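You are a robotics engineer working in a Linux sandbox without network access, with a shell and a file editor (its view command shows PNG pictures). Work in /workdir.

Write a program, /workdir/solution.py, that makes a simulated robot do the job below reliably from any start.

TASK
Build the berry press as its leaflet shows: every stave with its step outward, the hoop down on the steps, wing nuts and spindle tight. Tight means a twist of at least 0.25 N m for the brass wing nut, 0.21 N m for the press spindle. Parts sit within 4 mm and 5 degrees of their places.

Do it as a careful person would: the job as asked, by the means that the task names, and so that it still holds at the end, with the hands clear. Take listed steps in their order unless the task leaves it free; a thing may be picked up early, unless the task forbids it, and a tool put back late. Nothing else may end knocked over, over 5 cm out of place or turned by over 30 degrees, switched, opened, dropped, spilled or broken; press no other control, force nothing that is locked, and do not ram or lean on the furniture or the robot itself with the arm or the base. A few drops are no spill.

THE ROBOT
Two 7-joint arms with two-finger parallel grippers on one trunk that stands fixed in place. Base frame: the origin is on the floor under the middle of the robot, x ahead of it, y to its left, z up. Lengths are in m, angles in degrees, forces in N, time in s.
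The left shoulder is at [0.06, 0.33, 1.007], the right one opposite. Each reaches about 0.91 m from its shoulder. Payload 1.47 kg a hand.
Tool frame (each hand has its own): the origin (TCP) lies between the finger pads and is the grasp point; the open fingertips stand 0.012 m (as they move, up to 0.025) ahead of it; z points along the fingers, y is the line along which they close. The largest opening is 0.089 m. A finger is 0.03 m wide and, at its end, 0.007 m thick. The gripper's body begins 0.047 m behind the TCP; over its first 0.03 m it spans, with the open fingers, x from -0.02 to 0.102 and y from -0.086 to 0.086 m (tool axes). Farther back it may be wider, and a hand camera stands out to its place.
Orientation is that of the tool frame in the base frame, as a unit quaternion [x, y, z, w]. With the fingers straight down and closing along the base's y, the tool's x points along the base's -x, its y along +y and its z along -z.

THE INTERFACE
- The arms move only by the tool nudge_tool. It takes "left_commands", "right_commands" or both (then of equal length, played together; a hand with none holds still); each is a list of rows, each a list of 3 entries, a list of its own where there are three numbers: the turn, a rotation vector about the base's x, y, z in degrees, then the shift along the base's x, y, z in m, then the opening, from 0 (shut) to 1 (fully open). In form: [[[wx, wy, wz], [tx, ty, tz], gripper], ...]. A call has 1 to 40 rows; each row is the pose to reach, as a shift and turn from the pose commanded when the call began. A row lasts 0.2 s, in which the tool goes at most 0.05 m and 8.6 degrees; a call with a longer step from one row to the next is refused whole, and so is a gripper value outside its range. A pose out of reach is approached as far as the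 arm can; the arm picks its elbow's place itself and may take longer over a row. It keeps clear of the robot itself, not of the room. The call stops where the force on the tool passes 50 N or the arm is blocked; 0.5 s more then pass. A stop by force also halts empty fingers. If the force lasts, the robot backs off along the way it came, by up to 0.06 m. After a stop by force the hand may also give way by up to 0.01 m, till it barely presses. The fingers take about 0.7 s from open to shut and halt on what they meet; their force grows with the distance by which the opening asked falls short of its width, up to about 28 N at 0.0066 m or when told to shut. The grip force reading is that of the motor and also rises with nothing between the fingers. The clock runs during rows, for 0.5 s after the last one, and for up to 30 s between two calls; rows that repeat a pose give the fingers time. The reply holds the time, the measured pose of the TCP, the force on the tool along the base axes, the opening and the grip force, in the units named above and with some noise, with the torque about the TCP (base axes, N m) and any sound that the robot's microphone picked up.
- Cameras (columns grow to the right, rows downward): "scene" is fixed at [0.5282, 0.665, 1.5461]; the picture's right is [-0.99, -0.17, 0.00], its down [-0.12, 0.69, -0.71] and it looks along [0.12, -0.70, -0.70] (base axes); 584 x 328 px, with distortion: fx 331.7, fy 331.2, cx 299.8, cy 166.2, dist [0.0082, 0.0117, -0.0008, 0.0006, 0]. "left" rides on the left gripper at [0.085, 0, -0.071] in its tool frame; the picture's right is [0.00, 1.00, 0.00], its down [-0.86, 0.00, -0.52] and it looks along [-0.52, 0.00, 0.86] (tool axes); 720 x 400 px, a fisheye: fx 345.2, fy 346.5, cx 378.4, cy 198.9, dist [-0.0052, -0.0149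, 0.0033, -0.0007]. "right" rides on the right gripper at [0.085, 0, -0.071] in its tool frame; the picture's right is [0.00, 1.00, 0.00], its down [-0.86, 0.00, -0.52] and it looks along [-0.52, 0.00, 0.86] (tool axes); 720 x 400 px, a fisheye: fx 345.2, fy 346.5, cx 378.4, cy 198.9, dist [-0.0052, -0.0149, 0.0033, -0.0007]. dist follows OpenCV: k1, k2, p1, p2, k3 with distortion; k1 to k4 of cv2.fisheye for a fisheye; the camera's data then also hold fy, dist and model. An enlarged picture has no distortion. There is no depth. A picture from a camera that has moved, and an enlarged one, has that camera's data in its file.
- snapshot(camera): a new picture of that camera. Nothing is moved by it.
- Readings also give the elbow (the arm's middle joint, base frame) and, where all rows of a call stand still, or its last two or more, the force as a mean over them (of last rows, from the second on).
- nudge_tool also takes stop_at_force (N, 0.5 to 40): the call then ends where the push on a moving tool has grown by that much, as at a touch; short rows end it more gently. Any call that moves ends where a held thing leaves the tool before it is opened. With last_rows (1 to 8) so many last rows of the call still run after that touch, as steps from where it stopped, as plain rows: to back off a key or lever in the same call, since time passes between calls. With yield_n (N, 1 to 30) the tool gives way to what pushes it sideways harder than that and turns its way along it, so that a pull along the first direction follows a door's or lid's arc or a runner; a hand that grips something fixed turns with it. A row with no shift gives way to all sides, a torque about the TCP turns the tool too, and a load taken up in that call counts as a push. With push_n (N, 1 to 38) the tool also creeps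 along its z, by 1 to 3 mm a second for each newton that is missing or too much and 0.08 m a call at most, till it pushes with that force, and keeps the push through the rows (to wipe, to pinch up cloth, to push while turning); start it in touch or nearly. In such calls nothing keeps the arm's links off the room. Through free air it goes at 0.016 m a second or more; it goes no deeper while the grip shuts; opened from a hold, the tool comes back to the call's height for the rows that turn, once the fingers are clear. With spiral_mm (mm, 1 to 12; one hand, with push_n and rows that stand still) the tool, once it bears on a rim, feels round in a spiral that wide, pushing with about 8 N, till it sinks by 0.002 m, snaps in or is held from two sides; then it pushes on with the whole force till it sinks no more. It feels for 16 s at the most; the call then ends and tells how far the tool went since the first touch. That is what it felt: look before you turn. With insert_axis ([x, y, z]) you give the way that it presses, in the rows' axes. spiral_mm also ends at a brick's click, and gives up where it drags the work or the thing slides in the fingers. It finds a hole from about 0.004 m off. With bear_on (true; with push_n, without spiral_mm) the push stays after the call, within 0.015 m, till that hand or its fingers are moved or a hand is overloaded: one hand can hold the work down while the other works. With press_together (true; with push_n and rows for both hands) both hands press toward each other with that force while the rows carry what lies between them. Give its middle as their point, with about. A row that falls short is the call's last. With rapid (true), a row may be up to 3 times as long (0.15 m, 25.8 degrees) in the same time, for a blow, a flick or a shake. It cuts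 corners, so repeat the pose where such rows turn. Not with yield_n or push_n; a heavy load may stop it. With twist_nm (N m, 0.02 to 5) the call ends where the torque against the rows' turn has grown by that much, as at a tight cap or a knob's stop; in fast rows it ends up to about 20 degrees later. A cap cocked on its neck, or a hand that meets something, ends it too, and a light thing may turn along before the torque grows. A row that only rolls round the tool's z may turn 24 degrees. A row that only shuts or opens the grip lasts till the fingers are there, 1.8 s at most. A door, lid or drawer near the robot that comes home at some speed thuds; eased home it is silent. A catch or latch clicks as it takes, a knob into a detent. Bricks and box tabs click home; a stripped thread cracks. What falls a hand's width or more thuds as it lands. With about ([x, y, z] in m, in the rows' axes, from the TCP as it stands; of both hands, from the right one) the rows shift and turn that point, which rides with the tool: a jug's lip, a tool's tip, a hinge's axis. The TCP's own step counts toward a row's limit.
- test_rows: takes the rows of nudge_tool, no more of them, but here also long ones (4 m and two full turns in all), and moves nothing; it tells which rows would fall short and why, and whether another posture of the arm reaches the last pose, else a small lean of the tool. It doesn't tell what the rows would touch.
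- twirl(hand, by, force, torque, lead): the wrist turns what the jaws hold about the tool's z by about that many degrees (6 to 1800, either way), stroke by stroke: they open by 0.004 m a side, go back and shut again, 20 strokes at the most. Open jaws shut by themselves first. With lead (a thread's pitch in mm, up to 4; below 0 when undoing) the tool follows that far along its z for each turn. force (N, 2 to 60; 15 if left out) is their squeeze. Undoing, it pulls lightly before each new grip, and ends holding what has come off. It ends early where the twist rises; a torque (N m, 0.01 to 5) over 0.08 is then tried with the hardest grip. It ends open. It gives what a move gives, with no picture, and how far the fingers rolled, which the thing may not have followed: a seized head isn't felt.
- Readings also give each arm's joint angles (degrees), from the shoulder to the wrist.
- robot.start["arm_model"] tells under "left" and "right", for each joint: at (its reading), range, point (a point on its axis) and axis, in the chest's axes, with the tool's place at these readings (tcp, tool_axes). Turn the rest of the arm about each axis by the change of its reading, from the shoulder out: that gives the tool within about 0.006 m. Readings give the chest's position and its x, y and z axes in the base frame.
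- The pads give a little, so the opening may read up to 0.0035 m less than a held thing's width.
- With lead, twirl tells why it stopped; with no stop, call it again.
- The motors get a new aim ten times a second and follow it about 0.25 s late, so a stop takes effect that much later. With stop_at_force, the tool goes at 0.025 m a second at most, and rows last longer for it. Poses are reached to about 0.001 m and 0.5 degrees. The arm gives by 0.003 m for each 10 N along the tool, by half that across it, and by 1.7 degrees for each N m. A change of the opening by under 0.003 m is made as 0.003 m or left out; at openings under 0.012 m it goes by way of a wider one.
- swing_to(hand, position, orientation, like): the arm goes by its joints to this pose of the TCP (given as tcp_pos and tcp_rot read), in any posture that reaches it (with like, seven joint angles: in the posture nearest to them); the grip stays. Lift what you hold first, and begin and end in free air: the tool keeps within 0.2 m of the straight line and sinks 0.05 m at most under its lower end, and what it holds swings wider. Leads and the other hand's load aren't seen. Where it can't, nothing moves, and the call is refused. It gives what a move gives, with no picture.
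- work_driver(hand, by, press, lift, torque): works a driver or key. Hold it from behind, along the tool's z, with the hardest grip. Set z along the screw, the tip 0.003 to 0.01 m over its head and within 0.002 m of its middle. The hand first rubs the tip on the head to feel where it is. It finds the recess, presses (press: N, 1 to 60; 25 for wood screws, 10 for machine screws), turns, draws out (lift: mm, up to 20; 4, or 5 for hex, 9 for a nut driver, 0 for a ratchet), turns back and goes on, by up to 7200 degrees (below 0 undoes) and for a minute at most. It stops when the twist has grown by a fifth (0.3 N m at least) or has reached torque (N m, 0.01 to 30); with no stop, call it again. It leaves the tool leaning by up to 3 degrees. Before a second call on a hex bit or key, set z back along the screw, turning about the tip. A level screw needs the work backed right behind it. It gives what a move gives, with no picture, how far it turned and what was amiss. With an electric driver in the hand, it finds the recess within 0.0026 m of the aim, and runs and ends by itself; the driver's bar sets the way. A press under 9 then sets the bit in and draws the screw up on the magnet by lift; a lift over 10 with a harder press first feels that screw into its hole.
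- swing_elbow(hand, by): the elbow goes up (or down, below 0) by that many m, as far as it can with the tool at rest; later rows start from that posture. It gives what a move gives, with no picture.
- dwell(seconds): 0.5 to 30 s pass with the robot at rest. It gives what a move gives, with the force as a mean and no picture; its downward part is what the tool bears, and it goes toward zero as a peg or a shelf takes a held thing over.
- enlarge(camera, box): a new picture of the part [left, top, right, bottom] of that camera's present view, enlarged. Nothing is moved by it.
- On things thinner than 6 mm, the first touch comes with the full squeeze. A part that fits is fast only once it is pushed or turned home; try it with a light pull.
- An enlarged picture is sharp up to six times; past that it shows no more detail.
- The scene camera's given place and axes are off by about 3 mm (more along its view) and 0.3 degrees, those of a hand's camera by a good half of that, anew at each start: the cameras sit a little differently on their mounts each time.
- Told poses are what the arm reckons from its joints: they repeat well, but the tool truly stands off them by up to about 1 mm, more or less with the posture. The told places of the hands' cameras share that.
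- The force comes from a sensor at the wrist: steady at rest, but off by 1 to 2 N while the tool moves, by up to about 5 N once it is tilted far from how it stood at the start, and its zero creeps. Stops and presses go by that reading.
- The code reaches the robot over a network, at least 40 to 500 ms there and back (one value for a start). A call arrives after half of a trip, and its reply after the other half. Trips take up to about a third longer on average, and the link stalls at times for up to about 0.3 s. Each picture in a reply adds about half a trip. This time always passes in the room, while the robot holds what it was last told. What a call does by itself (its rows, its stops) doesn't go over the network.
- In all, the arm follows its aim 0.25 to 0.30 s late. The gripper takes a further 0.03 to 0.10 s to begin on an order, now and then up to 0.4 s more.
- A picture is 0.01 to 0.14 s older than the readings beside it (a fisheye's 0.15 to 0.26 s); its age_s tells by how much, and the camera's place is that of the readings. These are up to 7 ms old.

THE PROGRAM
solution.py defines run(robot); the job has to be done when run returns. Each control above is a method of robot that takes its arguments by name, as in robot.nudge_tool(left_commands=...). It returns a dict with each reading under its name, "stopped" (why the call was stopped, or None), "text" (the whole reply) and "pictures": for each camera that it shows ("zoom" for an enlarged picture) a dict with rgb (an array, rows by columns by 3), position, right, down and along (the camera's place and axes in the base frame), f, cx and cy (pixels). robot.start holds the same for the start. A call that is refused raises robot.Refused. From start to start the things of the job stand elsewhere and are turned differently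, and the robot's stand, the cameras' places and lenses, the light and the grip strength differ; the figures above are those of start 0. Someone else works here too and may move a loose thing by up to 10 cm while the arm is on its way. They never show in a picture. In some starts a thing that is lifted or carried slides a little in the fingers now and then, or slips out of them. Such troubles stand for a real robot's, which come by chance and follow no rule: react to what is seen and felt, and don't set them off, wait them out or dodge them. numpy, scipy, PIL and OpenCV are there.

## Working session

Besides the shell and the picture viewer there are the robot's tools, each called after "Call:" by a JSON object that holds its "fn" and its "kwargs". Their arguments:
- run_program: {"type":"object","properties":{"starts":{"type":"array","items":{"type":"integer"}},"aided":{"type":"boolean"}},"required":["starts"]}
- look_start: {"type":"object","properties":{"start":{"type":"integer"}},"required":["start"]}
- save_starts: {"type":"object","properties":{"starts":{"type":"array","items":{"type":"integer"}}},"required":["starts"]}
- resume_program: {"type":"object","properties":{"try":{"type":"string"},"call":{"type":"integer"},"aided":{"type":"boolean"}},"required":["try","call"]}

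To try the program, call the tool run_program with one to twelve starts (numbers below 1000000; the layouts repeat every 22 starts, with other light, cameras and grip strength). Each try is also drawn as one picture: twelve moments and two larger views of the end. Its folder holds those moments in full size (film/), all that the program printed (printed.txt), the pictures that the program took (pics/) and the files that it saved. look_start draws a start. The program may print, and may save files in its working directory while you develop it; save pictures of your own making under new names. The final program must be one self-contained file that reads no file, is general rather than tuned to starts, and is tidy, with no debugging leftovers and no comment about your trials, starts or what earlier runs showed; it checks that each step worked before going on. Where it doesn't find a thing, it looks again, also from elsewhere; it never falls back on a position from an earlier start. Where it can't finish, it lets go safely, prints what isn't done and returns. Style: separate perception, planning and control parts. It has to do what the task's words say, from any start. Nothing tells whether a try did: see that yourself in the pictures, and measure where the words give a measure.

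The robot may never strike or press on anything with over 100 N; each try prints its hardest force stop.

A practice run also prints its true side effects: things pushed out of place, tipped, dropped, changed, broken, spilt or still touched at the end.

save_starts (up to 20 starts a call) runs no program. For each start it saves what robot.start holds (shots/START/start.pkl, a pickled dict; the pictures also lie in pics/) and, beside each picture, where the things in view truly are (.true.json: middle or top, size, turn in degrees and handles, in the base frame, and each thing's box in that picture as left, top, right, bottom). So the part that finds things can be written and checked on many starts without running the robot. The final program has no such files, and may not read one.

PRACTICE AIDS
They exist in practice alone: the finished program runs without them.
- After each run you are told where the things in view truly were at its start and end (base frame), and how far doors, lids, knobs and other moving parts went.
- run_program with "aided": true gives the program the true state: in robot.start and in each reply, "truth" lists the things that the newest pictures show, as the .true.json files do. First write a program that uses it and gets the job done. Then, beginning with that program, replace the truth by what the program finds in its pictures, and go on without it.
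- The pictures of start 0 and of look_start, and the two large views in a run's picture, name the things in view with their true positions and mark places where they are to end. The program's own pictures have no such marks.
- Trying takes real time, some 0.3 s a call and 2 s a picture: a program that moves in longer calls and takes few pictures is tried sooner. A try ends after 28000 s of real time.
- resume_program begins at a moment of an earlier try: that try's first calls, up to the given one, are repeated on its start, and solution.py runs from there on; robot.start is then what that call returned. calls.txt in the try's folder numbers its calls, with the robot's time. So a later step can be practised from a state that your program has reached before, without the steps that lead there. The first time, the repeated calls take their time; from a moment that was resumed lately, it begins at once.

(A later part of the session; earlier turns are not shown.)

```bash
cd /workdir && cat src/60_job.py
```

```text
# ======================================================================================================================
# The job
# ======================================================================================================================

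class Impasse(Exception):
    """The job cannot be finished."""


class Bench:
    """The two hands, and what is known of the things on the table. `built` has each fitted part's pose in the pan's frame."""

    SURVEY = {"left": [(0.69, 0.36), (0.54, 0.27), (0.69, 0.15), (0.54, 0.05)],
              "right": [(0.54, -0.44), (0.69, -0.36), (0.54, -0.22), (0.69, -0.12)]}
    SECOND_SURVEY = {"left": [(0.6, 0.48), (0.75, 0.27), (0.46, 0.16), (0.62, 0.02)],
                     "right": [(0.62, -0.55), (0.75, -0.42), (0.46, -0.32), (0.75, -0.24), (0.6, -0.08)]}

    def __init__(self, robot):
        readings = dict(robot.start)
        self.hands = [Hand(robot, side, readings) for side in ("left", "right")]
        self.arms = [hand.arm for hand in self.hands]
        self.things, self.built, self.ground = [], {}, None

    def loose(self, kind=None):
        return [thing for thing in self.things if thing not in self.built and kind in (None, thing.kind)]

    @property
    def pan(self):
        return self.loose(PAN)[0]

    def relief(self, *without):
        """The heights of all things but the given ones, and of the hands that hold any of them."""
        busy = [hand.gripper for hand in self.hands if hand.load and hand.load not in without]
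        return Relief(self.ground, [thing for thing in self.things if thing not in without] + busy)

    @staticmethod
    def rest_pose(hand):
        return tool_pose([0.48, 0.42 * hand.arm.sign, 1.05], 0, 10)

    @staticmethod
    def overhead(hand, x, y):
        """Tool pose that has the camera high over a spot, or as near to that as the arm gets."""
        pose = tool_pose(Z * 0, 0, 31 + 60 * max(0, 0.69 - x))
        return hand.arm.within_reach(shift([x, y, 1.16] - apply(pose, CAMERA[:3, 3])) @ pose)

    def travel(self, hand, end):
        """Takes a hand over everything to a pose, or to as near above it as is clear."""
        relief, points = self.relief(hand.load), hand.points
        end = hand.arm.within_reach(lifted(end, max(0, relief.rise(apply(end, points), 5))))
        if apart(hand.pose, end) < 2 * MM and norm(rotation_between(hand.pose, end)) < 1.5:
            return
        planner = RoutePlanner(relief, hand.arm, points)
        route = planner.best(hand.pose, end, hand.reading("joint angles")[6])
        if route is None:
            hand.move(*planner.way_up(hand.pose), step=0.005, stop_at_force=15)
            hand.swing(tool_pose([0.52, 0.25 * hand.arm.sign, 1.12], 0, 10))
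            route = planner.best(hand.pose, end, hand.reading("joint angles")[6])
        if route is None:
            raise Setback("there is no clear way for the hand")
        roomy, tight = planner.split(route) if hand.load else (route, [])
        if hand.move(*roomy) or apart(hand.pose, roomy[-1]) > 0.012:
            raise Setback("the hand was held up on its way")
        if tight and hand.move(*tight, step=0.005, stop_at_force=7):
            hand.move(roomy[-1], step=0.01)

    def use(self, arm):
        """Gets the other hand out of the way; returns the hand of the arm."""
        for hand in self.hands:
            if hand.arm is not arm and not hand.load:
                self.travel(hand, self.rest_pose(hand))
        return self.hands[self.arms.index(arm)]

    def views_over(self, hand, spots):
        views = []
        hand.width = FULL_OPENING
        for spot in spots:
            if self.ground:
                self.travel(hand, self.overhead(hand, *spot))
            else:
                hand.move(self.overhead(hand, *spot))
            views.append(hand.look())
        return views

    def survey(self, spots):
        return [view for hand in self.hands if not hand.load for view in self.views_over(self.use(hand.arm), spots[hand.side])]

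    def take_stock(self):
        """Calibrates the cameras and finds all parts of the kit."""
        waiting = list(self.hands)
        for hand in self.hands * 2:
            with contextlib.suppress(Setback):
                if hand in waiting:
                    hand.swing(self.overhead(hand, *self.SURVEY[hand.side][0]))
                    waiting.remove(hand)
        views = []
        for hand in self.hands:
            own = self.views_over(hand, self.SURVEY[hand.side])
            hand.move(self.rest_pose(hand))
            hand.mount = camera_mount(own)
            for view in own:
                view.pose = view.told @ hand.mount
            views += own
        self.things = find_kit(views)
        if missing_from(self.things):
            for hand in self.hands:
                views += self.views_over(hand, self.SECOND_SURVEY[hand.side])
                hand.move(self.rest_pose(hand))
            self.things = find_kit(views)
        if missing_from(self.things):
            raise Impasse("not found: " + ", ".join(kind.name for kind in missing_from(self.things)))
        self.ground = Ground(views, self.things)

    def locate(self, part, place):
        """Finds a part again, first around a place and then all over the table."""
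        hand = min((hand for hand in self.hands if not hand.load), key=lambda hand: norm(place - hand.arm.shoulder))
        spots = [(max(place[0] + dx, 0.46), place[1] + dy * hand.arm.sign) for dx, dy in ((-0.1, -0.06), (0.02, 0.07))]
        found = track(Search(self.views_over(self.use(hand.arm), spots), place - 0.27, place + 0.27), self.loose(), self.things, part)
        for spots in (self.SURVEY, self.SECOND_SURVEY):
            found = found or track(Search(self.survey(spots), *WORK_AREA), self.loose(), self.things, part)
        self.follow_pan()
        if not found:
            raise Impasse(f"the {part.kind.name} is not to be found")

    def follow_pan(self):
        self.pan.pose = levelled(self.pan.pose)
        for part, place in self.built.items():
            part.pose = self.pan.pose @ place

    def register(self, view):
        """Corrects the pose of the press to what a view shows."""
        pan, before, slack = self.pan, self.pan.pose, (4, 4, 0.5, 0.05, 0.05, 0.7)
        score = fit_pose(pan, [view], self.things, 4 * MM, slack)
        if score < LEAST_AGREEMENT:
            nudged = [displaced(before, Z * yaw, [x, y, 0]) for x, y, yaw in box(*[np.linspace(-0.012, 0.012, 5)] * 2, (-4, 0, 4))]
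            score = best_fit(pan, nudged, [view], self.things, slack)
        if score < LEAST_AGREEMENT:
            pan.pose = before
        self.follow_pan()
        return score

    def measure(self, hand, view):
        """Finds how the load sits in a hand; returns whether that is much as it was thought to be."""
        part, before = hand.load, hand.load.pose
        fit_held(part, hand.pose, view, self.things)
        hand.hold = inverse(hand.pose) @ part.pose
        return norm(apply(part.pose - before, part.shape.corners), axis=1).max() < 5 * MM


class Handler:
    """Takes parts up, puts them down, and recovers from setbacks."""

    ATTEMPTS = 9

    def __init__(self, bench):
        self.bench = bench
        self.part = self.origin = None
        self.shunned = []

    def persist(self, step, *arguments):
        """Repeats a step till it reports success; after a setback, the part in question is put down and found again."""
        setback = None
        for _ in range(self.ATTEMPTS):
            try:
                if setback:
                    self.recover()
                setback = None
                if step(*arguments):
                    self.shunned.clear()
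                    return
            except Setback as error:
                setback = error
                print(f"Setback: {setback}.")
        raise Impasse(setback or "a step did not come off")

    def recover(self):
        for hand in self.bench.hands:
            if hand.load is self.part:
                self.put_aside(hand)
        place = self.part.middle
        if self.origin is not None:
            self.part.pose, self.origin = self.origin, None
        self.bench.locate(self.part, place)

    def plan(self, part, ends, entry, arms=None):
        return GraspPlanner(self.bench.relief(part), arms or self.bench.arms, part.kind, entry).best([part.pose], ends, self.shunned)

    def grasp(self, part, transfer):
        """Closes a hand on a part, after a close look at it; returns that hand."""
        self.part, self.origin = part, part.pose
        hand, grasp = self.bench.use(transfer.arm), transfer.grasp
        hand.width = max(0.06, grasp.opening)
        self.bench.travel(hand, transfer.start @ grasp.tool @ transfer.approach)
        if refit(part, [hand.look(apply(part.pose, part.shape.corners))], self.bench.things) < LEAST_AGREEMENT:
            raise Setback(f"the {part.kind.name} is not where it was")
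        tool = part.pose @ inverse(self.origin) @ transfer.start @ grasp.tool
        hand.width = grasp.opening
        before = tool @ transfer.approach
        hand.move(lifted(before, max(0, hand.pose[2, 3] - before[2, 3])))
        hand.move(before, tool, step=0.005, stop_at_force=7)
        if apart(hand.pose, tool) > 3.5 * MM or not -4.5 * MM < hand.grip(0) - grasp.width < 2 * MM:
            self.shunned.append(tool)
            hand.release(grasp.opening, transfer.approach)
            raise Setback(f"the fingers did not get round the {part.kind.name}")
        hand.load, hand.grasp = part, grasp
        hand.hold = shift(apply(inverse(hand.pose), tool[:3, 3]) * [1, 0, 1]) @ inverse(grasp.tool)
        return hand

    def take(self, part, transfer):
        hand = self.grasp(part, transfer)
        if hand.move(lifted(hand.aim, 0.04), step=0.01):
            raise Setback(f"the {part.kind.name} is stuck")
        return hand

    def let_go(self, hand, retreat):
        self.origin = None
        hand.release(hand.grasp.opening, retreat)

    def put_down(self, hand, end, retreat):
        self.bench.travel(hand, lifted(end, HOVER) @ inverse(hand.hold))
        if not self.bench.measure(hand, hand.look()):
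            self.bench.travel(hand, lifted(end, HOVER) @ inverse(hand.hold))
        tool = end @ inverse(hand.hold)
        hand.feel(tool, 4, beyond=0.012)
        self.let_go(hand, retreat)

    def put_aside(self, hand):
        """Leaves the load of a hand on a free spot of the table."""
        self.part, kind = hand.load, hand.load.kind
        relief = self.bench.relief(hand.load)
        planner, grasp = GraspPlanner(relief, [hand.arm], kind, HOVER), hand.grasp._replace(tool=inverse(hand.hold))
        for rest in steady_rests(kind):
            end = planner.best_end(hand.arm, grasp, sum(resting_places(kind, rest, relief, hand.arm, 10), []))
            if end is not None:
                return self.put_down(hand, end, shift(-Z * GraspPlanner.VIEWING))
        raise Impasse(f"there is no room to put the {kind.name} down")

    def ferry(self, part, ends, entry):
        """Moves a part that cannot go straight to its place to where it is easier to take."""
        transfer = plan_ferry(self.bench.relief(part), self.bench.arms, part, ends, entry, self.shunned)
        if transfer is None:
            self.part = part
            raise Setback(f"there is no way to take the {part.kind.name}")
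        self.put_down(self.take(part, transfer), transfer.end, transfer.retreat)


class Assembly:
    """Goes through the steps of the leaflet."""

    def __init__(self, robot):
        self.bench = Bench(robot)
        self.handler = Handler(self.bench)
        self.seats = leaflet_seats()
        self.pulls = 0

    def build(self):
        self.bench.take_stock()
        for step in (self.lift_beam, self.draw_pan_near, self.lay_beam_aside):
            self.handler.persist(step)
        while self.seats:
            self.handler.persist(self.install, self.seats[0])
            if self.seats[0].kind in THREADS:
                self.handler.persist(self.tighten, self.seats[0], self.handler.part)
            self.seats.pop(0)

    def withdraw(self):
        """Puts down what is still held and takes both hands clear."""
        for hand in self.bench.hands if self.bench.ground else ():
            with contextlib.suppress(Setback, Impasse):
                if hand.load:
                    self.handler.put_aside(hand)
            with contextlib.suppress(Setback):
                self.bench.travel(hand, self.bench.rest_pose(hand))

    def lift_beam(self):
        """Holds the beam out of the pan's way."""
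        beam = self.bench.loose(BEAM)[0]
        for arm in self.bench.arms:
            transfer = self.handler.plan(beam, [beam.pose], 0.06, [arm])
            if transfer:
                hand = self.handler.take(beam, transfer)
                self.bench.travel(hand, tool_pose([0.68, 0.31 * arm.sign, 0.92], 0 if abs(heading(hand.pose[:3, 0])) < 150 else 180))
                break
        return True

    def draw_pan_near(self):
        """Gives the pan a pull toward where the hands reach all of it; returns True once none is needed."""
        bench, pan = self.bench, self.bench.pan
        hand = next(hand for hand in bench.hands[::-1] if not hand.load)
        relief = bench.relief(pan, *(other.load for other in bench.hands))
        pull = DragPlanner(relief, bench.arms, pan, bench.loose(STAVE)).best(hand.arm)
        if pull is None or self.pulls == 3:
            return True
        transfer, way = pull
        self.handler.grasp(pan, transfer)
        self.pulls += 1
        with contextlib.suppress(Setback):
            hand.drag([pose @ inverse(hand.hold) for pose in way[1:]])
        self.handler.let_go(hand, transfer.retreat)
        bench.locate(pan, pan.middle)
        return False

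    def lay_beam_aside(self):
        for hand in self.bench.hands:
            if hand.load:
                self.handler.put_aside(self.bench.use(hand.arm))
        return True

    def candidates(self, seat):
        """The loose parts for a seat, the fittest first: each hand serves the seats on its own side."""
        pan, (left, right) = self.bench.pan, self.bench.arms

        def leftness(point):
            return norm(point - right.shoulder) - norm(point - left.shoulder)

        def unfitness(part):
            distance = norm((part.middle - pan.pose[:3, 3])[:2])
            return distance > 0.1, (part.middle[1] > pan.pose[1, 3]) != (match.middle[1] > pan.pose[1, 3]), part.pose[2, 2] < 0.9, distance

        parts = sorted(self.bench.loose(seat.kind), key=lambda part: leftness(part.middle))
        places = [leftness((pan.pose @ other.pose)[:3, 3]) for other in self.seats if other.kind is seat.kind]
        match = parts[sum(place < places[0] for place in places)]
        return sorted(parts, key=unfitness)

    def install(self, seat):
        """Brings a part to its seat, or a stage nearer; returns whether it now sits there."""
        bench, handler = self.bench, self.handler
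        place, parts = bench.pan.pose @ seat.pose, self.candidates(seat)
        if any(self.accept(seat, part) for part in parts):
            return True
        if seat.kind is HOOP and apart(parts[0].pose, place) < 0.02:
            return self.inspect(self.press_down(parts[0]), seat, parts[0])
        twins = [turn(Z * angle) for angle in range(0, 360, 20)] if seat.kind in THREADS else seat.kind.twins
        ends, entry = [lifted(place, seat.gap) @ twin for twin in twins], seat.entry - seat.gap + HOVER
        for part in parts[:1 if norm((parts[0].middle - bench.pan.pose[:3, 3])[:2]) < 0.1 else 4]:
            transfer = handler.plan(part, ends, entry)
            if transfer:
                hand = handler.take(part, transfer)
                self.insert(hand, seat, inverse(bench.pan.pose) @ transfer.end, entry)
                handler.let_go(hand, transfer.retreat)
                return self.inspect(hand, seat, part)
        handler.ferry(parts[0], ends, entry)
        return False

    def insert(self, hand, seat, place, entry):
        """Lowers the load of a hand from the height `entry` to a place in the pan's frame."""
        bench = self.bench
        for _ in range(4):
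            bench.travel(hand, lifted(bench.pan.pose @ place, entry) @ inverse(hand.hold))
            view = hand.look()
            bench.register(view)
            if not bench.measure(hand, view):
                continue
            tool, beyond = bench.pan.pose @ place @ inverse(hand.hold), 5 * MM * (seat.gap < 0.01)
            for _ in range(2):
                if hand.feel(tool, 5, beyond) < 3.5 * MM:
                    return
                sank = hand.wiggle_in()
                if (hand.pose - tool)[2, 3] < 3.5 * MM:
                    return
                if not sank:
                    break
                tool = lifted(hand.pose, (tool - hand.pose)[2, 3])
            hand.move(lifted(hand.pose, entry - (hand.pose - tool)[2, 3]), step=0.008)
        raise Setback(f"{seat.name} did not go in")

    def inspect(self, hand, seat, part):
        """Looks how a part that was let go over its seat has settled; returns True if it sits there."""
        bench, view = self.bench, hand.look()
        bench.register(view)
        if fit_seated(part, bench.pan.pose @ seat.pose, seat.gap + 0.008, view, bench.things) < LEAST_AGREEMENT or not self.accept(seat, part):
            raise Setback(f"{seat.name} is not seen in its place")
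        return True

    def accept(self, seat, part):
        """Counts a part as built in if it sits in its seat, or on its thread."""
        bench = self.bench
        if not sits(part, bench.pan.pose @ seat.pose, seat.gap + 3 * MM if seat.kind in THREADS else 0):
            return False
        self.handler.part, bench.built[part] = part, inverse(bench.pan.pose) @ part.pose
        return True

    def press_down(self, hoop):
        """Presses with shut fingers on the high side of a hoop that has stuck on the staves; returns the hand."""
        self.handler.part = hoop
        rim = max(apply(hoop.pose, circle(0.0775, 0.016)), key=lambda point: point[2])
        poses = [frame(rim + Z * fingertip(0), sign * (rim - hoop.middle), -Z) for sign in (1, -1)]
        arm, tool = easiest(self.bench.arms, poses)
        hand = self.bench.use(arm)
        hand.grip(0)
        self.bench.travel(hand, lifted(tool, HOVER))
        hand.feel(tool, 15, beyond=0.03)
        hand.move(lifted(hand.aim, 0.06), step=0.02)
        hand.grip(0.06)
        return hand

    def tighten(self, seat, part):
        """Screws a part down from above; returns whether it ended tight on its seat."""
        bench, thread = self.bench, THREADS[seat.kind]
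        width, span = seat.kind.grips[0][2], np.ptp(part.shape.corners[:, 0])
        stance = tool_pose(Z * (3.5 * MM + fingertip(width)))
        arm, tool = easiest(bench.arms, [levelled(part.pose) @ twin @ stance for twin in seat.kind.twins])
        hand = bench.use(arm)
        hand.width = span + 10 * MM
        bench.travel(hand, lifted(tool, 0.05))
        self.inspect(hand, seat, part)
        place = bench.pan.pose @ seat.pose
        tool = min((levelled(part.pose) @ twin @ stance for twin in seat.kind.twins), key=lambda pose: norm(pose - hand.pose))
        if hand.feel(tool, 7) > 3.5 * MM:
            raise Setback(f"the fingers did not get round {seat.name}")
        tight = hand.screw(thread, (place @ stance)[2, 3])
        hand.move(lifted(hand.aim, 0.05), step=0.02)
        return self.inspect(hand, seat, part) and tight and sits(part, bench.pan.pose @ seat.pose)


def run(robot):
    assembly = Assembly(robot)
    try:
        assembly.build()
        print("The berry press is built.")
    except (Setback, Impasse) as reason:
        print(f"Stopped, because {reason}. Not done: {', '.join(seat.name for seat in assembly.seats)}.")
    finally:
        assembly.withdraw()
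```

```bash
cd /workdir && cat src/30_perception.py src/32_search.py
```

```text
# ======================================================================================================================
# Perception
# ======================================================================================================================

class Thing:
    """A shape with the pose at which it is believed to be."""

    def __init__(self, kind, pose, shape=None):
        self.kind, self.pose, self.shape = kind, pose, shape or kind.shape
        self.likeness = 0.0

    @property
    def middle(self):
        return apply(self.pose, self.shape.middle)


class View:
    """An enlarged (undistorted) picture. `mount` corrects the told camera pose; `fingers` hide part of it."""

    def __init__(self, picture, mount, fingers=()):
        self.rgb = picture["rgb"]
        self.told = frame(picture["position"], picture["down"], picture["along"])
        self.pose = self.told @ mount
        self.focal = picture["f"]
        self.centre = np.array([picture["cx"], picture["cy"]]) - 0.5
        self.fingers = list(fingers)
        smooth = cv2.GaussianBlur(self.rgb.astype(np.float32), (0, 0), 0.8)
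        self.tone = np.log(smooth + 0.25 * smooth.mean() + 1)

    @property
    def eye(self):
        return self.pose[:3, 3]

    def clear(self):
        """1 where the picture is not taken up by the fingers, else 0."""
        return self.beside(self.fingers, 4)

    def beside(self, things, margin):
        """1 where the picture is more than `margin` pixels away from the things, else 0."""
        mask = np.ones(self.rgb.shape[:2], np.float32)
        for thing in things:
            for solid in thing.shape.solids:
                corners = apply(thing.pose, solid.corners)
                if ((corners - self.eye) @ self.pose[:3, 2]).min() > 10 * MM:
                    cv2.fillConvexPoly(mask, cv2.convexHull(self.project(corners).astype(np.int32)), 0)
        return cv2.erode(mask, None, iterations=margin)

    def hues(self):
        """Logarithmic lightness against the whole picture, redness and yellowness."""
        red, green, blue = cv2.split(np.log(cv2.blur(self.rgb, (3, 3)).astype(np.float32) + 8))
        light = (red + green) / 2
        return light - np.median(light[self.clear > 0]), red - green, green - blue

    def colours(self):
        """For each colour of the kit, how much each pixel looks like it, from 0 to 1."""
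        light, redness, yellowness = self.hues
        brass = ramp(yellowness - redness, 0.25, 0.45) * ramp(redness, -0.12, -0.04)
        return {"red": ramp(redness - yellowness, 0.08, 0.22), "brass": brass,
                "wood": ramp(yellowness, 0.2, 0.32) * ramp(redness, 0, 0.08) * (1 - brass) * ramp(light, -0.9, -0.5),
                "steel": ramp(np.abs(redness) + np.abs(yellowness), 0.38, 0.24) * ramp(light, -0.6, -0.1),
                "black": ramp(light, -0.1, -0.45) * ramp(np.abs(redness - yellowness), 0.3, 0.15)}

    def project(self, points):
        local = apply(inverse(self.pose), points)
        return local[..., :2] / np.maximum(local[..., 2:], 1e-3) * self.focal + self.centre

    def covers(self, pixels, border=4):
        return ((pixels >= border) & (pixels < np.array(self.rgb.shape[1::-1]) - border)).all(-1)

    def hidden(self, points, things, margin=0.7 * MM):
        hidden = np.zeros(len(points), bool)
        for thing in things:
            back = inverse(thing.pose)
            hidden |= thing.shape.hides(apply(back, points), apply(back, self.eye), margin)
        return hidden

    def edges_of(self, thing, others):
        """Indices of the thing's edge points that this picture shows."""
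        index = thing.shape.outline(apply(inverse(thing.pose), self.eye))
        points = apply(thing.pose, thing.shape.points[index])
        end_on = np.abs((unit(points - self.eye) * (thing.shape.tangents[index] @ thing.pose[:3, :3].T)).sum(1)) > 0.985
        others = [other for other in [*others, *self.fingers] if other is not thing]
        return index[self.covers(self.project(points)) & ~end_on & ~self.hidden(points, others)]


def sample_image(image, pixels):
    pixels = pixels.astype(np.float32)
    return cv2.remap(image, pixels[..., 0], pixels[..., 1], cv2.INTER_LINEAR, borderMode=cv2.BORDER_REPLICATE)


class EdgeMatch:
    """For each visible edge point of a thing, the strongest picture edges within reach across it."""

    CHOICES = 4
    FAINTEST = 0.022

    def __init__(self, view, thing, others, reach):
        self.view = view
        index = view.edges_of(thing, others)
        self.points = thing.shape.points[index]
        if not len(index):
            return
        points = apply(thing.pose, self.points)
        pixels = view.project(points)
        along = unit(view.project(points + MM * thing.shape.tangents[index] @ thing.pose[:3, :3].T) - pixels)
        self.across = along[:, ::-1] * [1, -1]
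        self.scale = view.focal / max(50 * MM, np.median((points - view.eye) @ view.pose[:3, 2]))
        half = int(max(3, reach * self.scale)) + 2
        offsets = np.arange(-half, half + 1.0)
        line = pixels[:, None] + offsets[:, None] * self.across[:, None]
        profile = np.mean([sample_image(view.tone, line + step * along[:, None]) for step in (-3, -1.5, 0, 1.5, 3)], 0)
        slope = norm(profile[:, 2:] - profile[:, :-2], axis=2) / 2
        before, here, after = slope[:, :-2], slope[:, 1:-1], slope[:, 2:]
        peak = np.where((here > before) & (here >= after) & (here > self.FAINTEST), here, 0)
        place = offsets[2:-2] + 0.5 * (before - after) / np.minimum(before - 2 * here + after, -1e-9)
        best = np.argsort(-peak, axis=1)[:, :self.CHOICES]
        peak = np.take_along_axis(peak, best, 1)
        self.strength = peak / (peak + 0.08)
        self.places = np.where(peak > 0, np.take_along_axis(place, best, 1), 0) + (pixels * self.across).sum(1)[:, None]

    def misses(self, pose, width):
        """Signed distance from each point to its likeliest edge, and how far that edge can be trusted."""
        here = (self.view.project(apply(pose, self.points)) * self.across).sum(1)
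        miss = (self.places - here[:, None]) / self.scale
        trust = self.strength * np.exp(-0.5 * (miss / max(width, 0.7 / self.scale)) ** 2)
        best = np.arange(len(miss)), trust.argmax(1)
        return miss[best], trust[best]

    def gradient(self, pose):
        """The points in the base frame, and the direction in which moving each lessens its miss."""
        points = apply(pose, self.points)
        local = apply(inverse(self.view.pose), points)
        sideways = np.column_stack([self.across, -(self.across * local[:, :2]).sum(1) / local[:, 2]])
        return points, sideways * (self.view.focal / self.scale / local[:, 2:]) @ self.view.pose[:3, :3].T


def match_edges(thing, views, others, reach):
    matches = [EdgeMatch(view, thing, others, reach) for view in views]
    return [match for match in matches if len(match.points)]


def agreement(thing, views, others=(), width=0.5 * MM):
    """How well the pictures bear out the thing's edges, from 0 to 1."""
    trust = [match.misses(thing.pose, width)[1] for match in match_edges(thing, views, others, 3 * width)]
    return float(np.minimum(np.concatenate(trust) / 0.5, 1).mean()) if sum(map(len, trust)) > 15 else 0.0


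def fit_pose(thing, views, others=(), reach=4 * MM, slack=(10, 10, 10, 10, 10, 10), pivot=None, finest=0.25 * MM):
    """Moves the thing till its edges lie on those in the pictures; returns their agreement.

    `slack` tells how far it may be off: in millimetres along, then in degrees about, the axes of the pivot.
    """
    pivot = shift(thing.middle) if pivot is None else pivot
    start = inverse(pivot) @ thing.pose
    stiffness = np.diag(1 / np.concatenate([np.array(slack[:3]) * MM, np.radians(slack[3:])]) ** 2)
    change = np.zeros(6)
    width = reach / 2
    while True:
        matches = match_edges(thing, views, others, 2.5 * width)
        for _ in range(6):
            curvature, pull = stiffness.copy(), -stiffness @ change
            for match in matches:
                miss, trust = match.misses(thing.pose, width)
                points, gradient = match.gradient(thing.pose)
                lever = np.cross(points - apply(pivot, change[:3]), gradient)
                jacobian = np.hstack([gradient @ pivot[:3, :3], lever @ pivot[:3, :3]])
                weighted = jacobian.T * trust / (4 * width) ** 2
                curvature += weighted @ jacobian
                pull += weighted @ miss
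            change += np.linalg.solve(curvature, pull)
            thing.pose = pivot @ shift(change[:3]) @ turn(np.degrees(change[3:])) @ start
        if width <= finest * 1.01:
            return agreement(thing, views, others)
        width = max(finest, width / 2)


def best_fit(thing, poses, views, others, slack, pivot=None):
    """Fits the thing from the most promising of many poses; returns its agreement with the pictures."""
    others = [other for other in others if other is not thing]
    trials = sorted((Thing(thing.kind, pose) for pose in poses), key=lambda trial: -agreement(trial, views, others, 1.5 * MM))[:4]
    scores = [fit_pose(trial, views, others, 4 * MM, slack, pivot) for trial in trials]
    thing.pose = trials[np.argmax(scores)].pose
    return max(scores)


def refit(thing, views, others):
    """Corrects the pose of a thing at rest; returns its agreement with the pictures."""
    standing = abs(thing.pose[2, 2]) > 0.9995
    slack = (4, 4, 0.5, 0.2, 0.2, 4) if standing else (4, 4, 1.5, 5, 5, 5)
    rolls = [0] if standing or not thing.kind.period else range(-24, 25, 8)
    return best_fit(thing, [thing.pose @ turn(Z * roll) for roll in rolls], views, others, slack)


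def fit_held(thing, tool, view, others):
    """Corrects the pose of a thing between the fingers, in which it may have slid or swung; returns its agreement."""
    pinch, expected = tool @ shift(Z * 0.015), thing.pose
    score = fit_pose(thing, [view], others, 3 * MM, (0.5, 0.3, 2, 0.3, 1, 0.3), pinch)
    if score > 0.75:
        return score
    slides = box(np.arange(-8, 9, 4), [0], np.arange(-4, 25, 4)) * MM
    swings = [Z * 0, *(Y * angle for angle in (-24, -16, -8, 8, 16, 24)), X * 6, X * -6]
    poses = [pinch @ turn(swing) @ shift(slide) @ inverse(pinch) @ expected for slide in slides for swing in swings]
    moved = Thing(thing.kind, expected)
    rival = best_fit(moved, poses, [view], [other for other in others if other is not thing], (3, 2, 3, 3, 5, 1), pinch)
    if rival > score + 0.1:
        thing.pose, score = moved.pose, rival
    return score


def fit_seated(thing, place, leeway, view, others):
    """Finds a thing that has settled in its place or up to `leeway` above it, maybe turned; returns its agreement."""
    base = frame(place[:3, 3], thing.pose[:3, 1], Z)
    yaws = range(0, 180, 12) if thing.kind in THREADS else [0]
    poses = [lifted(base, height) @ turn(Z * yaw) for height in np.arange(0, leeway, 4 * MM) for yaw in yaws]
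    if thing.kind is HOOP:
        poses += [lifted(base, 1.3 * MM * lean) @ turn(bearing(angle) * lean) for lean in (4, 8) for angle in range(0, 360, 45)]
    lean = 0.4 if thing.kind in THREADS else 1
    return best_fit(thing, poses, [view], others, (0.6, 0.6, 2, lean, lean, 6), place)


def camera_mount(views):
    """The correction to the told pose of a hand's camera, from where the open fingers show in its views."""
    told = inverse(views[0].fingers[0].pose) @ views[0].told
    views = [copy.copy(view) for view in views]
    for view in views:
        view.pose, view.fingers = told, []
    tips = Thing(None, np.eye(4), fingertips_shape())
    fit_pose(tips, views, reach=6 * MM, slack=(5, 5, 5, 0.05, 0.05, 0.05), finest=0.15 * MM)
    return inverse(tips.pose @ told) @ told


class Patch:
    """A rectangle of the table, divided into square cells."""

    def __init__(self, low, high, cell):
        self.low, self.cell = np.array(low[:2], float), cell
        self.size = tuple(2 * np.ceil((np.array(high[:2]) - self.low) / cell / 2).astype(int))

    def points(self, z):
        cells = np.moveaxis(np.indices(self.size), 0, -1)
        return np.dstack([self.low + cells * self.cell, np.full(self.size, z)])

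    def cells(self, points):
        cells = np.clip(np.rint((points[..., :2] - self.low) / self.cell), 0, np.array(self.size) - 1).astype(int)
        return cells[..., 0], cells[..., 1]

    def flattened(self, view, image, z):
        """An image of the view as it would lie on the level z."""
        back = inverse(view.pose)
        plane = np.column_stack([back[:3, 1] * self.cell, back[:3, 0] * self.cell, apply(back, [*self.low, z])])
        lens = np.array([[view.focal, 0, view.centre[0]], [0, view.focal, view.centre[1]], [0, 0, 1]])
        return cv2.warpPerspective(image, lens @ plane, self.size[::-1], flags=cv2.INTER_LINEAR | cv2.WARP_INVERSE_MAP)


class Search:
    """Finds parts in a patch by sliding their level edges and their colours over the views, each at its own height."""

    DIRECTIONS = 8
    LAYER = 3 * MM
    BORDER = 76

    def __init__(self, views, low, high):
        self.views, self.patch = views, Patch(low, high, MM)
        self.layers = {}

    def _mean(self, measure, level):
        """A measure of the views, averaged over those that show each spot of a level, in cells of 2 mm."""
        total, count = 0, 0.3
        for view in self.views:
            flatten = functools.partial(self.patch.flattened, view, z=TABLE + level * self.LAYER)
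            seen = cv2.erode(flatten(view.clear), None)[::2, ::2] > 0.99
            total += np.array([cv2.dilate(image, None)[::2, ::2] * seen for image in measure(view, flatten)])
            count += seen.astype(np.float32)
        return np.pad(total / count, ((0, 0), (self.BORDER,) * 2, (self.BORDER,) * 2))

    def _edges(self, level):
        def directed(view, flatten):
            tone = flatten(view.tone)
            dx, dy = (cv2.Sobel(tone, cv2.CV_32F, *order, scale=1 / 8) for order in ((0, 1), (1, 0)))
            doubled = [cv2.transform(product, np.ones((1, 3))) for product in (dx * dx - dy * dy, 2 * dx * dy)]
            power = cv2.magnitude(*doubled)
            direction = np.rint(cv2.phase(*doubled) * self.DIRECTIONS / (2 * np.pi)).astype(np.uint8) % self.DIRECTIONS
            strength = power / (power + 0.04 ** 2)
            return [strength * (direction == k) for k in range(self.DIRECTIONS)]

        if level not in self.layers:
            if len(self.layers) > 20:
                self.layers.pop(max(self.layers))
            edges = self._mean(directed, level)
            edges = np.maximum(edges, 0.7 * np.maximum(np.roll(edges, 1, 0), np.roll(edges, -1, 0)))
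            self.layers[level] = edges - 0.6 * edges.mean(0)
        return self.layers[level]

    def _colour(self, colour, level):
        return self._mean(lambda view, flatten: [flatten(view.colours[colour])], level)[0]

    def _levels(self, points, coarseness=1):
        return np.rint((points[:, 2] - TABLE) / self.LAYER / coarseness).astype(int) * coarseness

    def _slide(self, images, points, yaw):
        rows, columns = np.array(self.patch.size) // 2
        total = np.zeros((rows, columns), np.float32)
        for image, (row, column, _) in zip(images, np.rint(apply(turn(Z * yaw), points) / (2 * MM)).astype(int) + self.BORDER):
            total += image[row:row + rows, column:column + columns]
        return total / len(points)

    def guesses(self, kind, rest, count):
        """The likeliest poses, with scores, of a part that rests in the given way."""
        shape = kind.shape
        index = shape.outline(apply(inverse(rest), [0.003, 0.002, 3]))
        index = index[np.abs(shape.tangents[index] @ rest[2, :3]) < 0.7]
        index = np.random.default_rng(0).permutation(index)[:90]
        points, normals = apply(rest, shape.points[index]), heading(rest[:3, :3] @ shape.tangents[index].T) + 90
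        edges = [self._edges(level) for level in self._levels(points)]
        colour_layer = functools.cache(self._colour)
        paint = [([colour_layer(colour, level) for level in self._levels(apply(rest, dots), 2)], apply(rest, dots))
                 for colour, dots in kind.paint.items()]
        period = kind.period if abs(rest[2, 2]) > 0.99 else 360
        best, best_yaw = np.zeros((2, *np.array(self.patch.size) // 2), np.float32)
        for yaw in np.linspace(0, period, int(np.radians(period) * norm(points[:, :2], axis=1).max() / (5 * MM)) + 1, endpoint=False):
            directions = np.rint((normals + yaw) * self.DIRECTIONS / 180).astype(int) % self.DIRECTIONS
            score = self._slide([layer[direction] for layer, direction in zip(edges, directions)], points, yaw)
            for images, dots in paint:
                score *= self._slide(images, dots, yaw)
            best_yaw[score > best] = yaw
            best = np.maximum(best, score)
        peaks = np.argwhere((best == cv2.dilate(best, np.ones((7, 7)))) & (best > 0.03))
        peaks = peaks[np.argsort(-best[tuple(peaks.T)])[:count]]
        return [(best[tuple(peak)], shift([*self.patch.low + 2 * MM * peak, 0]) @ turn(Z * best_yaw[tuple(peak)]) @ rest) for peak in peaks]

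    def find(self, kind, others, count=1, rests=None, heights=(0,)):
        """Up to `count` parts of a kind that are none of the other things, the surest first."""
        guesses = [guess for rest in rests or kind.rests for height in heights for guess in self.guesses(kind, lifted(rest, height), count + 5)]
        things = [Thing(kind, pose) for _, pose in sorted(guesses, key=lambda guess: -guess[0])]
        things = [thing for thing in things if not overlaps(thing, others)][:4 * count + 6]
        for thing in things:
            lean = 0.1 if thing.pose[2, 2] > 0.999 else 8
            fit_pose(thing, self.views, others, slack=(5, 5, 4, lean, lean, 8), finest=0.5 * MM)
            thing.likeness = likeness(thing, self.views, others)
        found = []
        for thing in sorted(things, key=lambda thing: -thing.likeness):
            if thing.likeness > LEAST_LIKENESS and not overlaps(thing, found):
                found.append(thing)
        return found[:count]


LEAST_LIKENESS = 0.33
LEAST_AGREEMENT = 0.5
WORK_AREA = (0.44, -0.6), (1.0, 0.52)


def overlaps(thing, others):
    """Whether a good part of the thing would lie inside the others."""
    points = apply(thing.pose, np.vstack(list(thing.kind.paint.values())))
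    return any((other.shape.distance(apply(inverse(other.pose), points)) < 0).mean() > 0.3
               or other.kind is thing.kind and norm((other.middle - thing.middle)[:2]) < 14 * MM
               for other in others if other is not thing)


def likeness(thing, views, others):
    """How well the views bear out both the edges and the colours of a thing, from 0 to 1."""
    others = [other for other in others if other is not thing]
    shares = []
    for colour, points in thing.kind.paint.items():
        points, samples = apply(thing.pose, points), [[0]]
        for view in views:
            pixels = view.project(points)
            pixels = np.rint(pixels[view.covers(pixels) & ~view.hidden(points, [*others, *view.fingers])]).astype(int)
            samples.append(view.colours[colour][pixels[:, 1], pixels[:, 0]])
        shares.append(np.concatenate(samples).mean())
    return agreement(thing, views, others, 0.7 * MM) * min(1, min(shares) / 0.8)


class Ground:
    """Where the table is, and how high the things on it stand that are no part of the kit."""

    PATCH = Patch((0.3, -0.75), (1.1, 0.65), 4 * MM)

    def __init__(self, views, things):
        seen, bare, white = np.zeros((3, *self.PATCH.size))
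        kit = np.zeros(self.PATCH.size, np.uint8)
        for thing in things:
            kit[self.PATCH.cells(thing.middle)] = 1
        kit = self._hull(kit)
        for view in views:
            visible = self.PATCH.flattened(view, view.clear * view.beside(things, 9), TABLE) > 0.99
            hues = self.PATCH.flattened(view, cv2.blur(cv2.merge(view.hues), (5, 5)), TABLE)
            if (visible & kit).any():
                light, redness, yellowness = cv2.split(hues - np.median(hues[visible & kit], 0))
                seen += visible
                bare += visible & (np.hypot(redness, yellowness) < 0.1) & (light > -0.9) & (light < 0.25)
                white += visible & (light > 0.25) & (redness + yellowness < -0.2)
        wood = cv2.morphologyEx(((bare > 0.6 * seen) | kit).astype(np.uint8), cv2.MORPH_OPEN, disc(5))
        labels = cv2.connectedComponents(wood)[1]
        table = self._hull(labels == np.bincount(labels[kit]).argmax())
        self.inland = cv2.distanceTransform(table.astype(np.uint8), cv2.DIST_L2, 5) * self.PATCH.cell
        clutter = cv2.morphologyEx((bare < 0.2 * seen).astype(np.uint8) * table, cv2.MORPH_OPEN, disc(2))
        sheets = cv2.morphologyEx((white > 0.7 * seen).astype(np.uint8), cv2.MORPH_OPEN, disc(1))
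        sheets = cv2.morphologyEx(cv2.morphologyEx(sheets, cv2.MORPH_CLOSE, disc(10)), cv2.MORPH_OPEN, np.ones((2, 15)))
        self.heights = TABLE + np.maximum(0.025 * clutter, self._leaning(sheets * cv2.dilate(table.astype(np.uint8), disc(8))))

    @staticmethod
    def _hull(mask):
        return cv2.fillConvexPoly(np.zeros(mask.shape, np.uint8), cv2.convexHull(cv2.findNonZero(mask.astype(np.uint8))), 1) > 0

    def _leaning(self, sheets):
        """Heights of leaflets that stand on their near edges and lean away from the robot."""
        behind = np.cumsum(np.maximum.accumulate(sheets * (self.PATCH.points(0)[..., 0] > 0.65)), 0) * self.PATCH.cell
        return np.minimum(2.5 * behind, 0.27)

    def from_edge(self, points):
        """How far inside the table's edge the outermost of the points lies."""
        return self.inland[self.PATCH.cells(np.asarray(points))].min()


def staves_in(rack, views, others):
    """The staves that stand in a rack, each turned the way that its step shows."""
    staves = [Thing(STAVE, levelled(rack.pose) @ shift(slot)) for slot in RACK_SLOTS]
    for stave in staves * 2:
        around = [other for other in [*others, rack, *staves] if other is not stave]
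        ways = [Thing(STAVE, stave.pose @ turn(Z * angle)) for angle in (0, 180)]
        for way in ways:
            fit_pose(way, views, around, 2 * MM, (1, 1, 0.5, 0.3, 0.3, 1), finest=0.5 * MM)
            way.likeness = likeness(way, views, around)
        best = max(ways, key=lambda way: way.likeness)
        stave.pose, stave.likeness = best.pose, best.likeness
    return staves


def find_kit(views):
    """The things of the kit that overhead views show."""
    search, things = Search(views, *WORK_AREA), []
    for kind in (PAN, HOOP, PLATE, BEAM):
        things += search.find(kind, things, rests=kind.rests[:1])
    racks = [(rack, staves_in(rack, views, things)) for rack in search.find(RACK, things, 3)]
    for rack, staves in sorted(racks, key=lambda pair: -sum(stave.likeness for stave in pair[1]))[:2]:
        things += [rack, *(stave for stave in staves if stave.likeness > LEAST_LIKENESS)]
    things += search.find(BOARD, things)
    things += search.find(TUBE, things, 2, TUBE.rests[:1], [BOARD_TOP])
    things += search.find(SPINDLE, things, 1, SPINDLE.rests[1:2], [0, 0.7 * BOARD_TOP])
    things += search.find(NUT, things, 2, heights=[0, BOARD_TOP])
    for kind, count in missing_from(things).items():
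        things += search.find(kind, things, count, heights=[0, BOARD_TOP])
    return things


def missing_from(things):
    short = {kind: count - sum(thing.kind is kind for thing in things) for kind, count in PARTS_LIST.items()}
    return {kind: count for kind, count in short.items() if count > 0}


def well_shown(thing, views, others):
    """Whether one of the views would show most of a thing."""
    return any(len(view.edges_of(thing, others)) > 0.6 * len(thing.shape.outline(apply(inverse(thing.pose), view.eye))) for view in views)


def track(search, movable, things, wanted):
    """Brings the movable things in a search's views up to date; returns whether the wanted one was among them."""
    views, doubtful = search.views, []
    for thing in sorted(movable, key=lambda thing: thing.kind in PARTS_LIST):
        if thing is not wanted and not well_shown(thing, views, things):
            continue
        before = thing.pose
        refit(thing, views, things)
        thing.likeness = likeness(thing, views, things)
        if thing.likeness < LEAST_LIKENESS:
            thing.pose = before
        if thing.kind not in PARTS_LIST:
            if thing.likeness < LEAST_LIKENESS:
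                adopt(thing, search.find(thing.kind, [other for other in things if other is not thing]))
            for rider in (other for other in movable if other.kind in PARTS_LIST):
                if thing.shape.distance(apply(inverse(before) @ rider.pose, rider.shape.corners)).min() < 2 * MM:
                    rider.pose = thing.pose @ inverse(before) @ rider.pose
        elif thing.likeness < 0.55:
            doubtful.append(thing)
    sure = [thing for thing in things if thing not in doubtful]
    for thing in sorted(doubtful, key=lambda thing: -thing.likeness):
        if thing is wanted or thing.likeness < LEAST_LIKENESS:
            adopt(thing, search.find(thing.kind, sure, rests=thing.kind.rests[:1], heights=[0, BOARD_TOP]))
            adopt(thing, search.find(thing.kind, sure, heights=[0, BOARD_TOP, RACK_TOP, PAN_TOP]))
        sure.append(thing)
    return wanted.likeness > LEAST_LIKENESS


def adopt(thing, finds):
    """Gives a thing the pose of a find that is clearly more like it."""
    for find in finds:
        if find.likeness > max(thing.likeness, LEAST_LIKENESS) + 0.1:
            thing.pose, thing.likeness = find.pose, find.likeness
```

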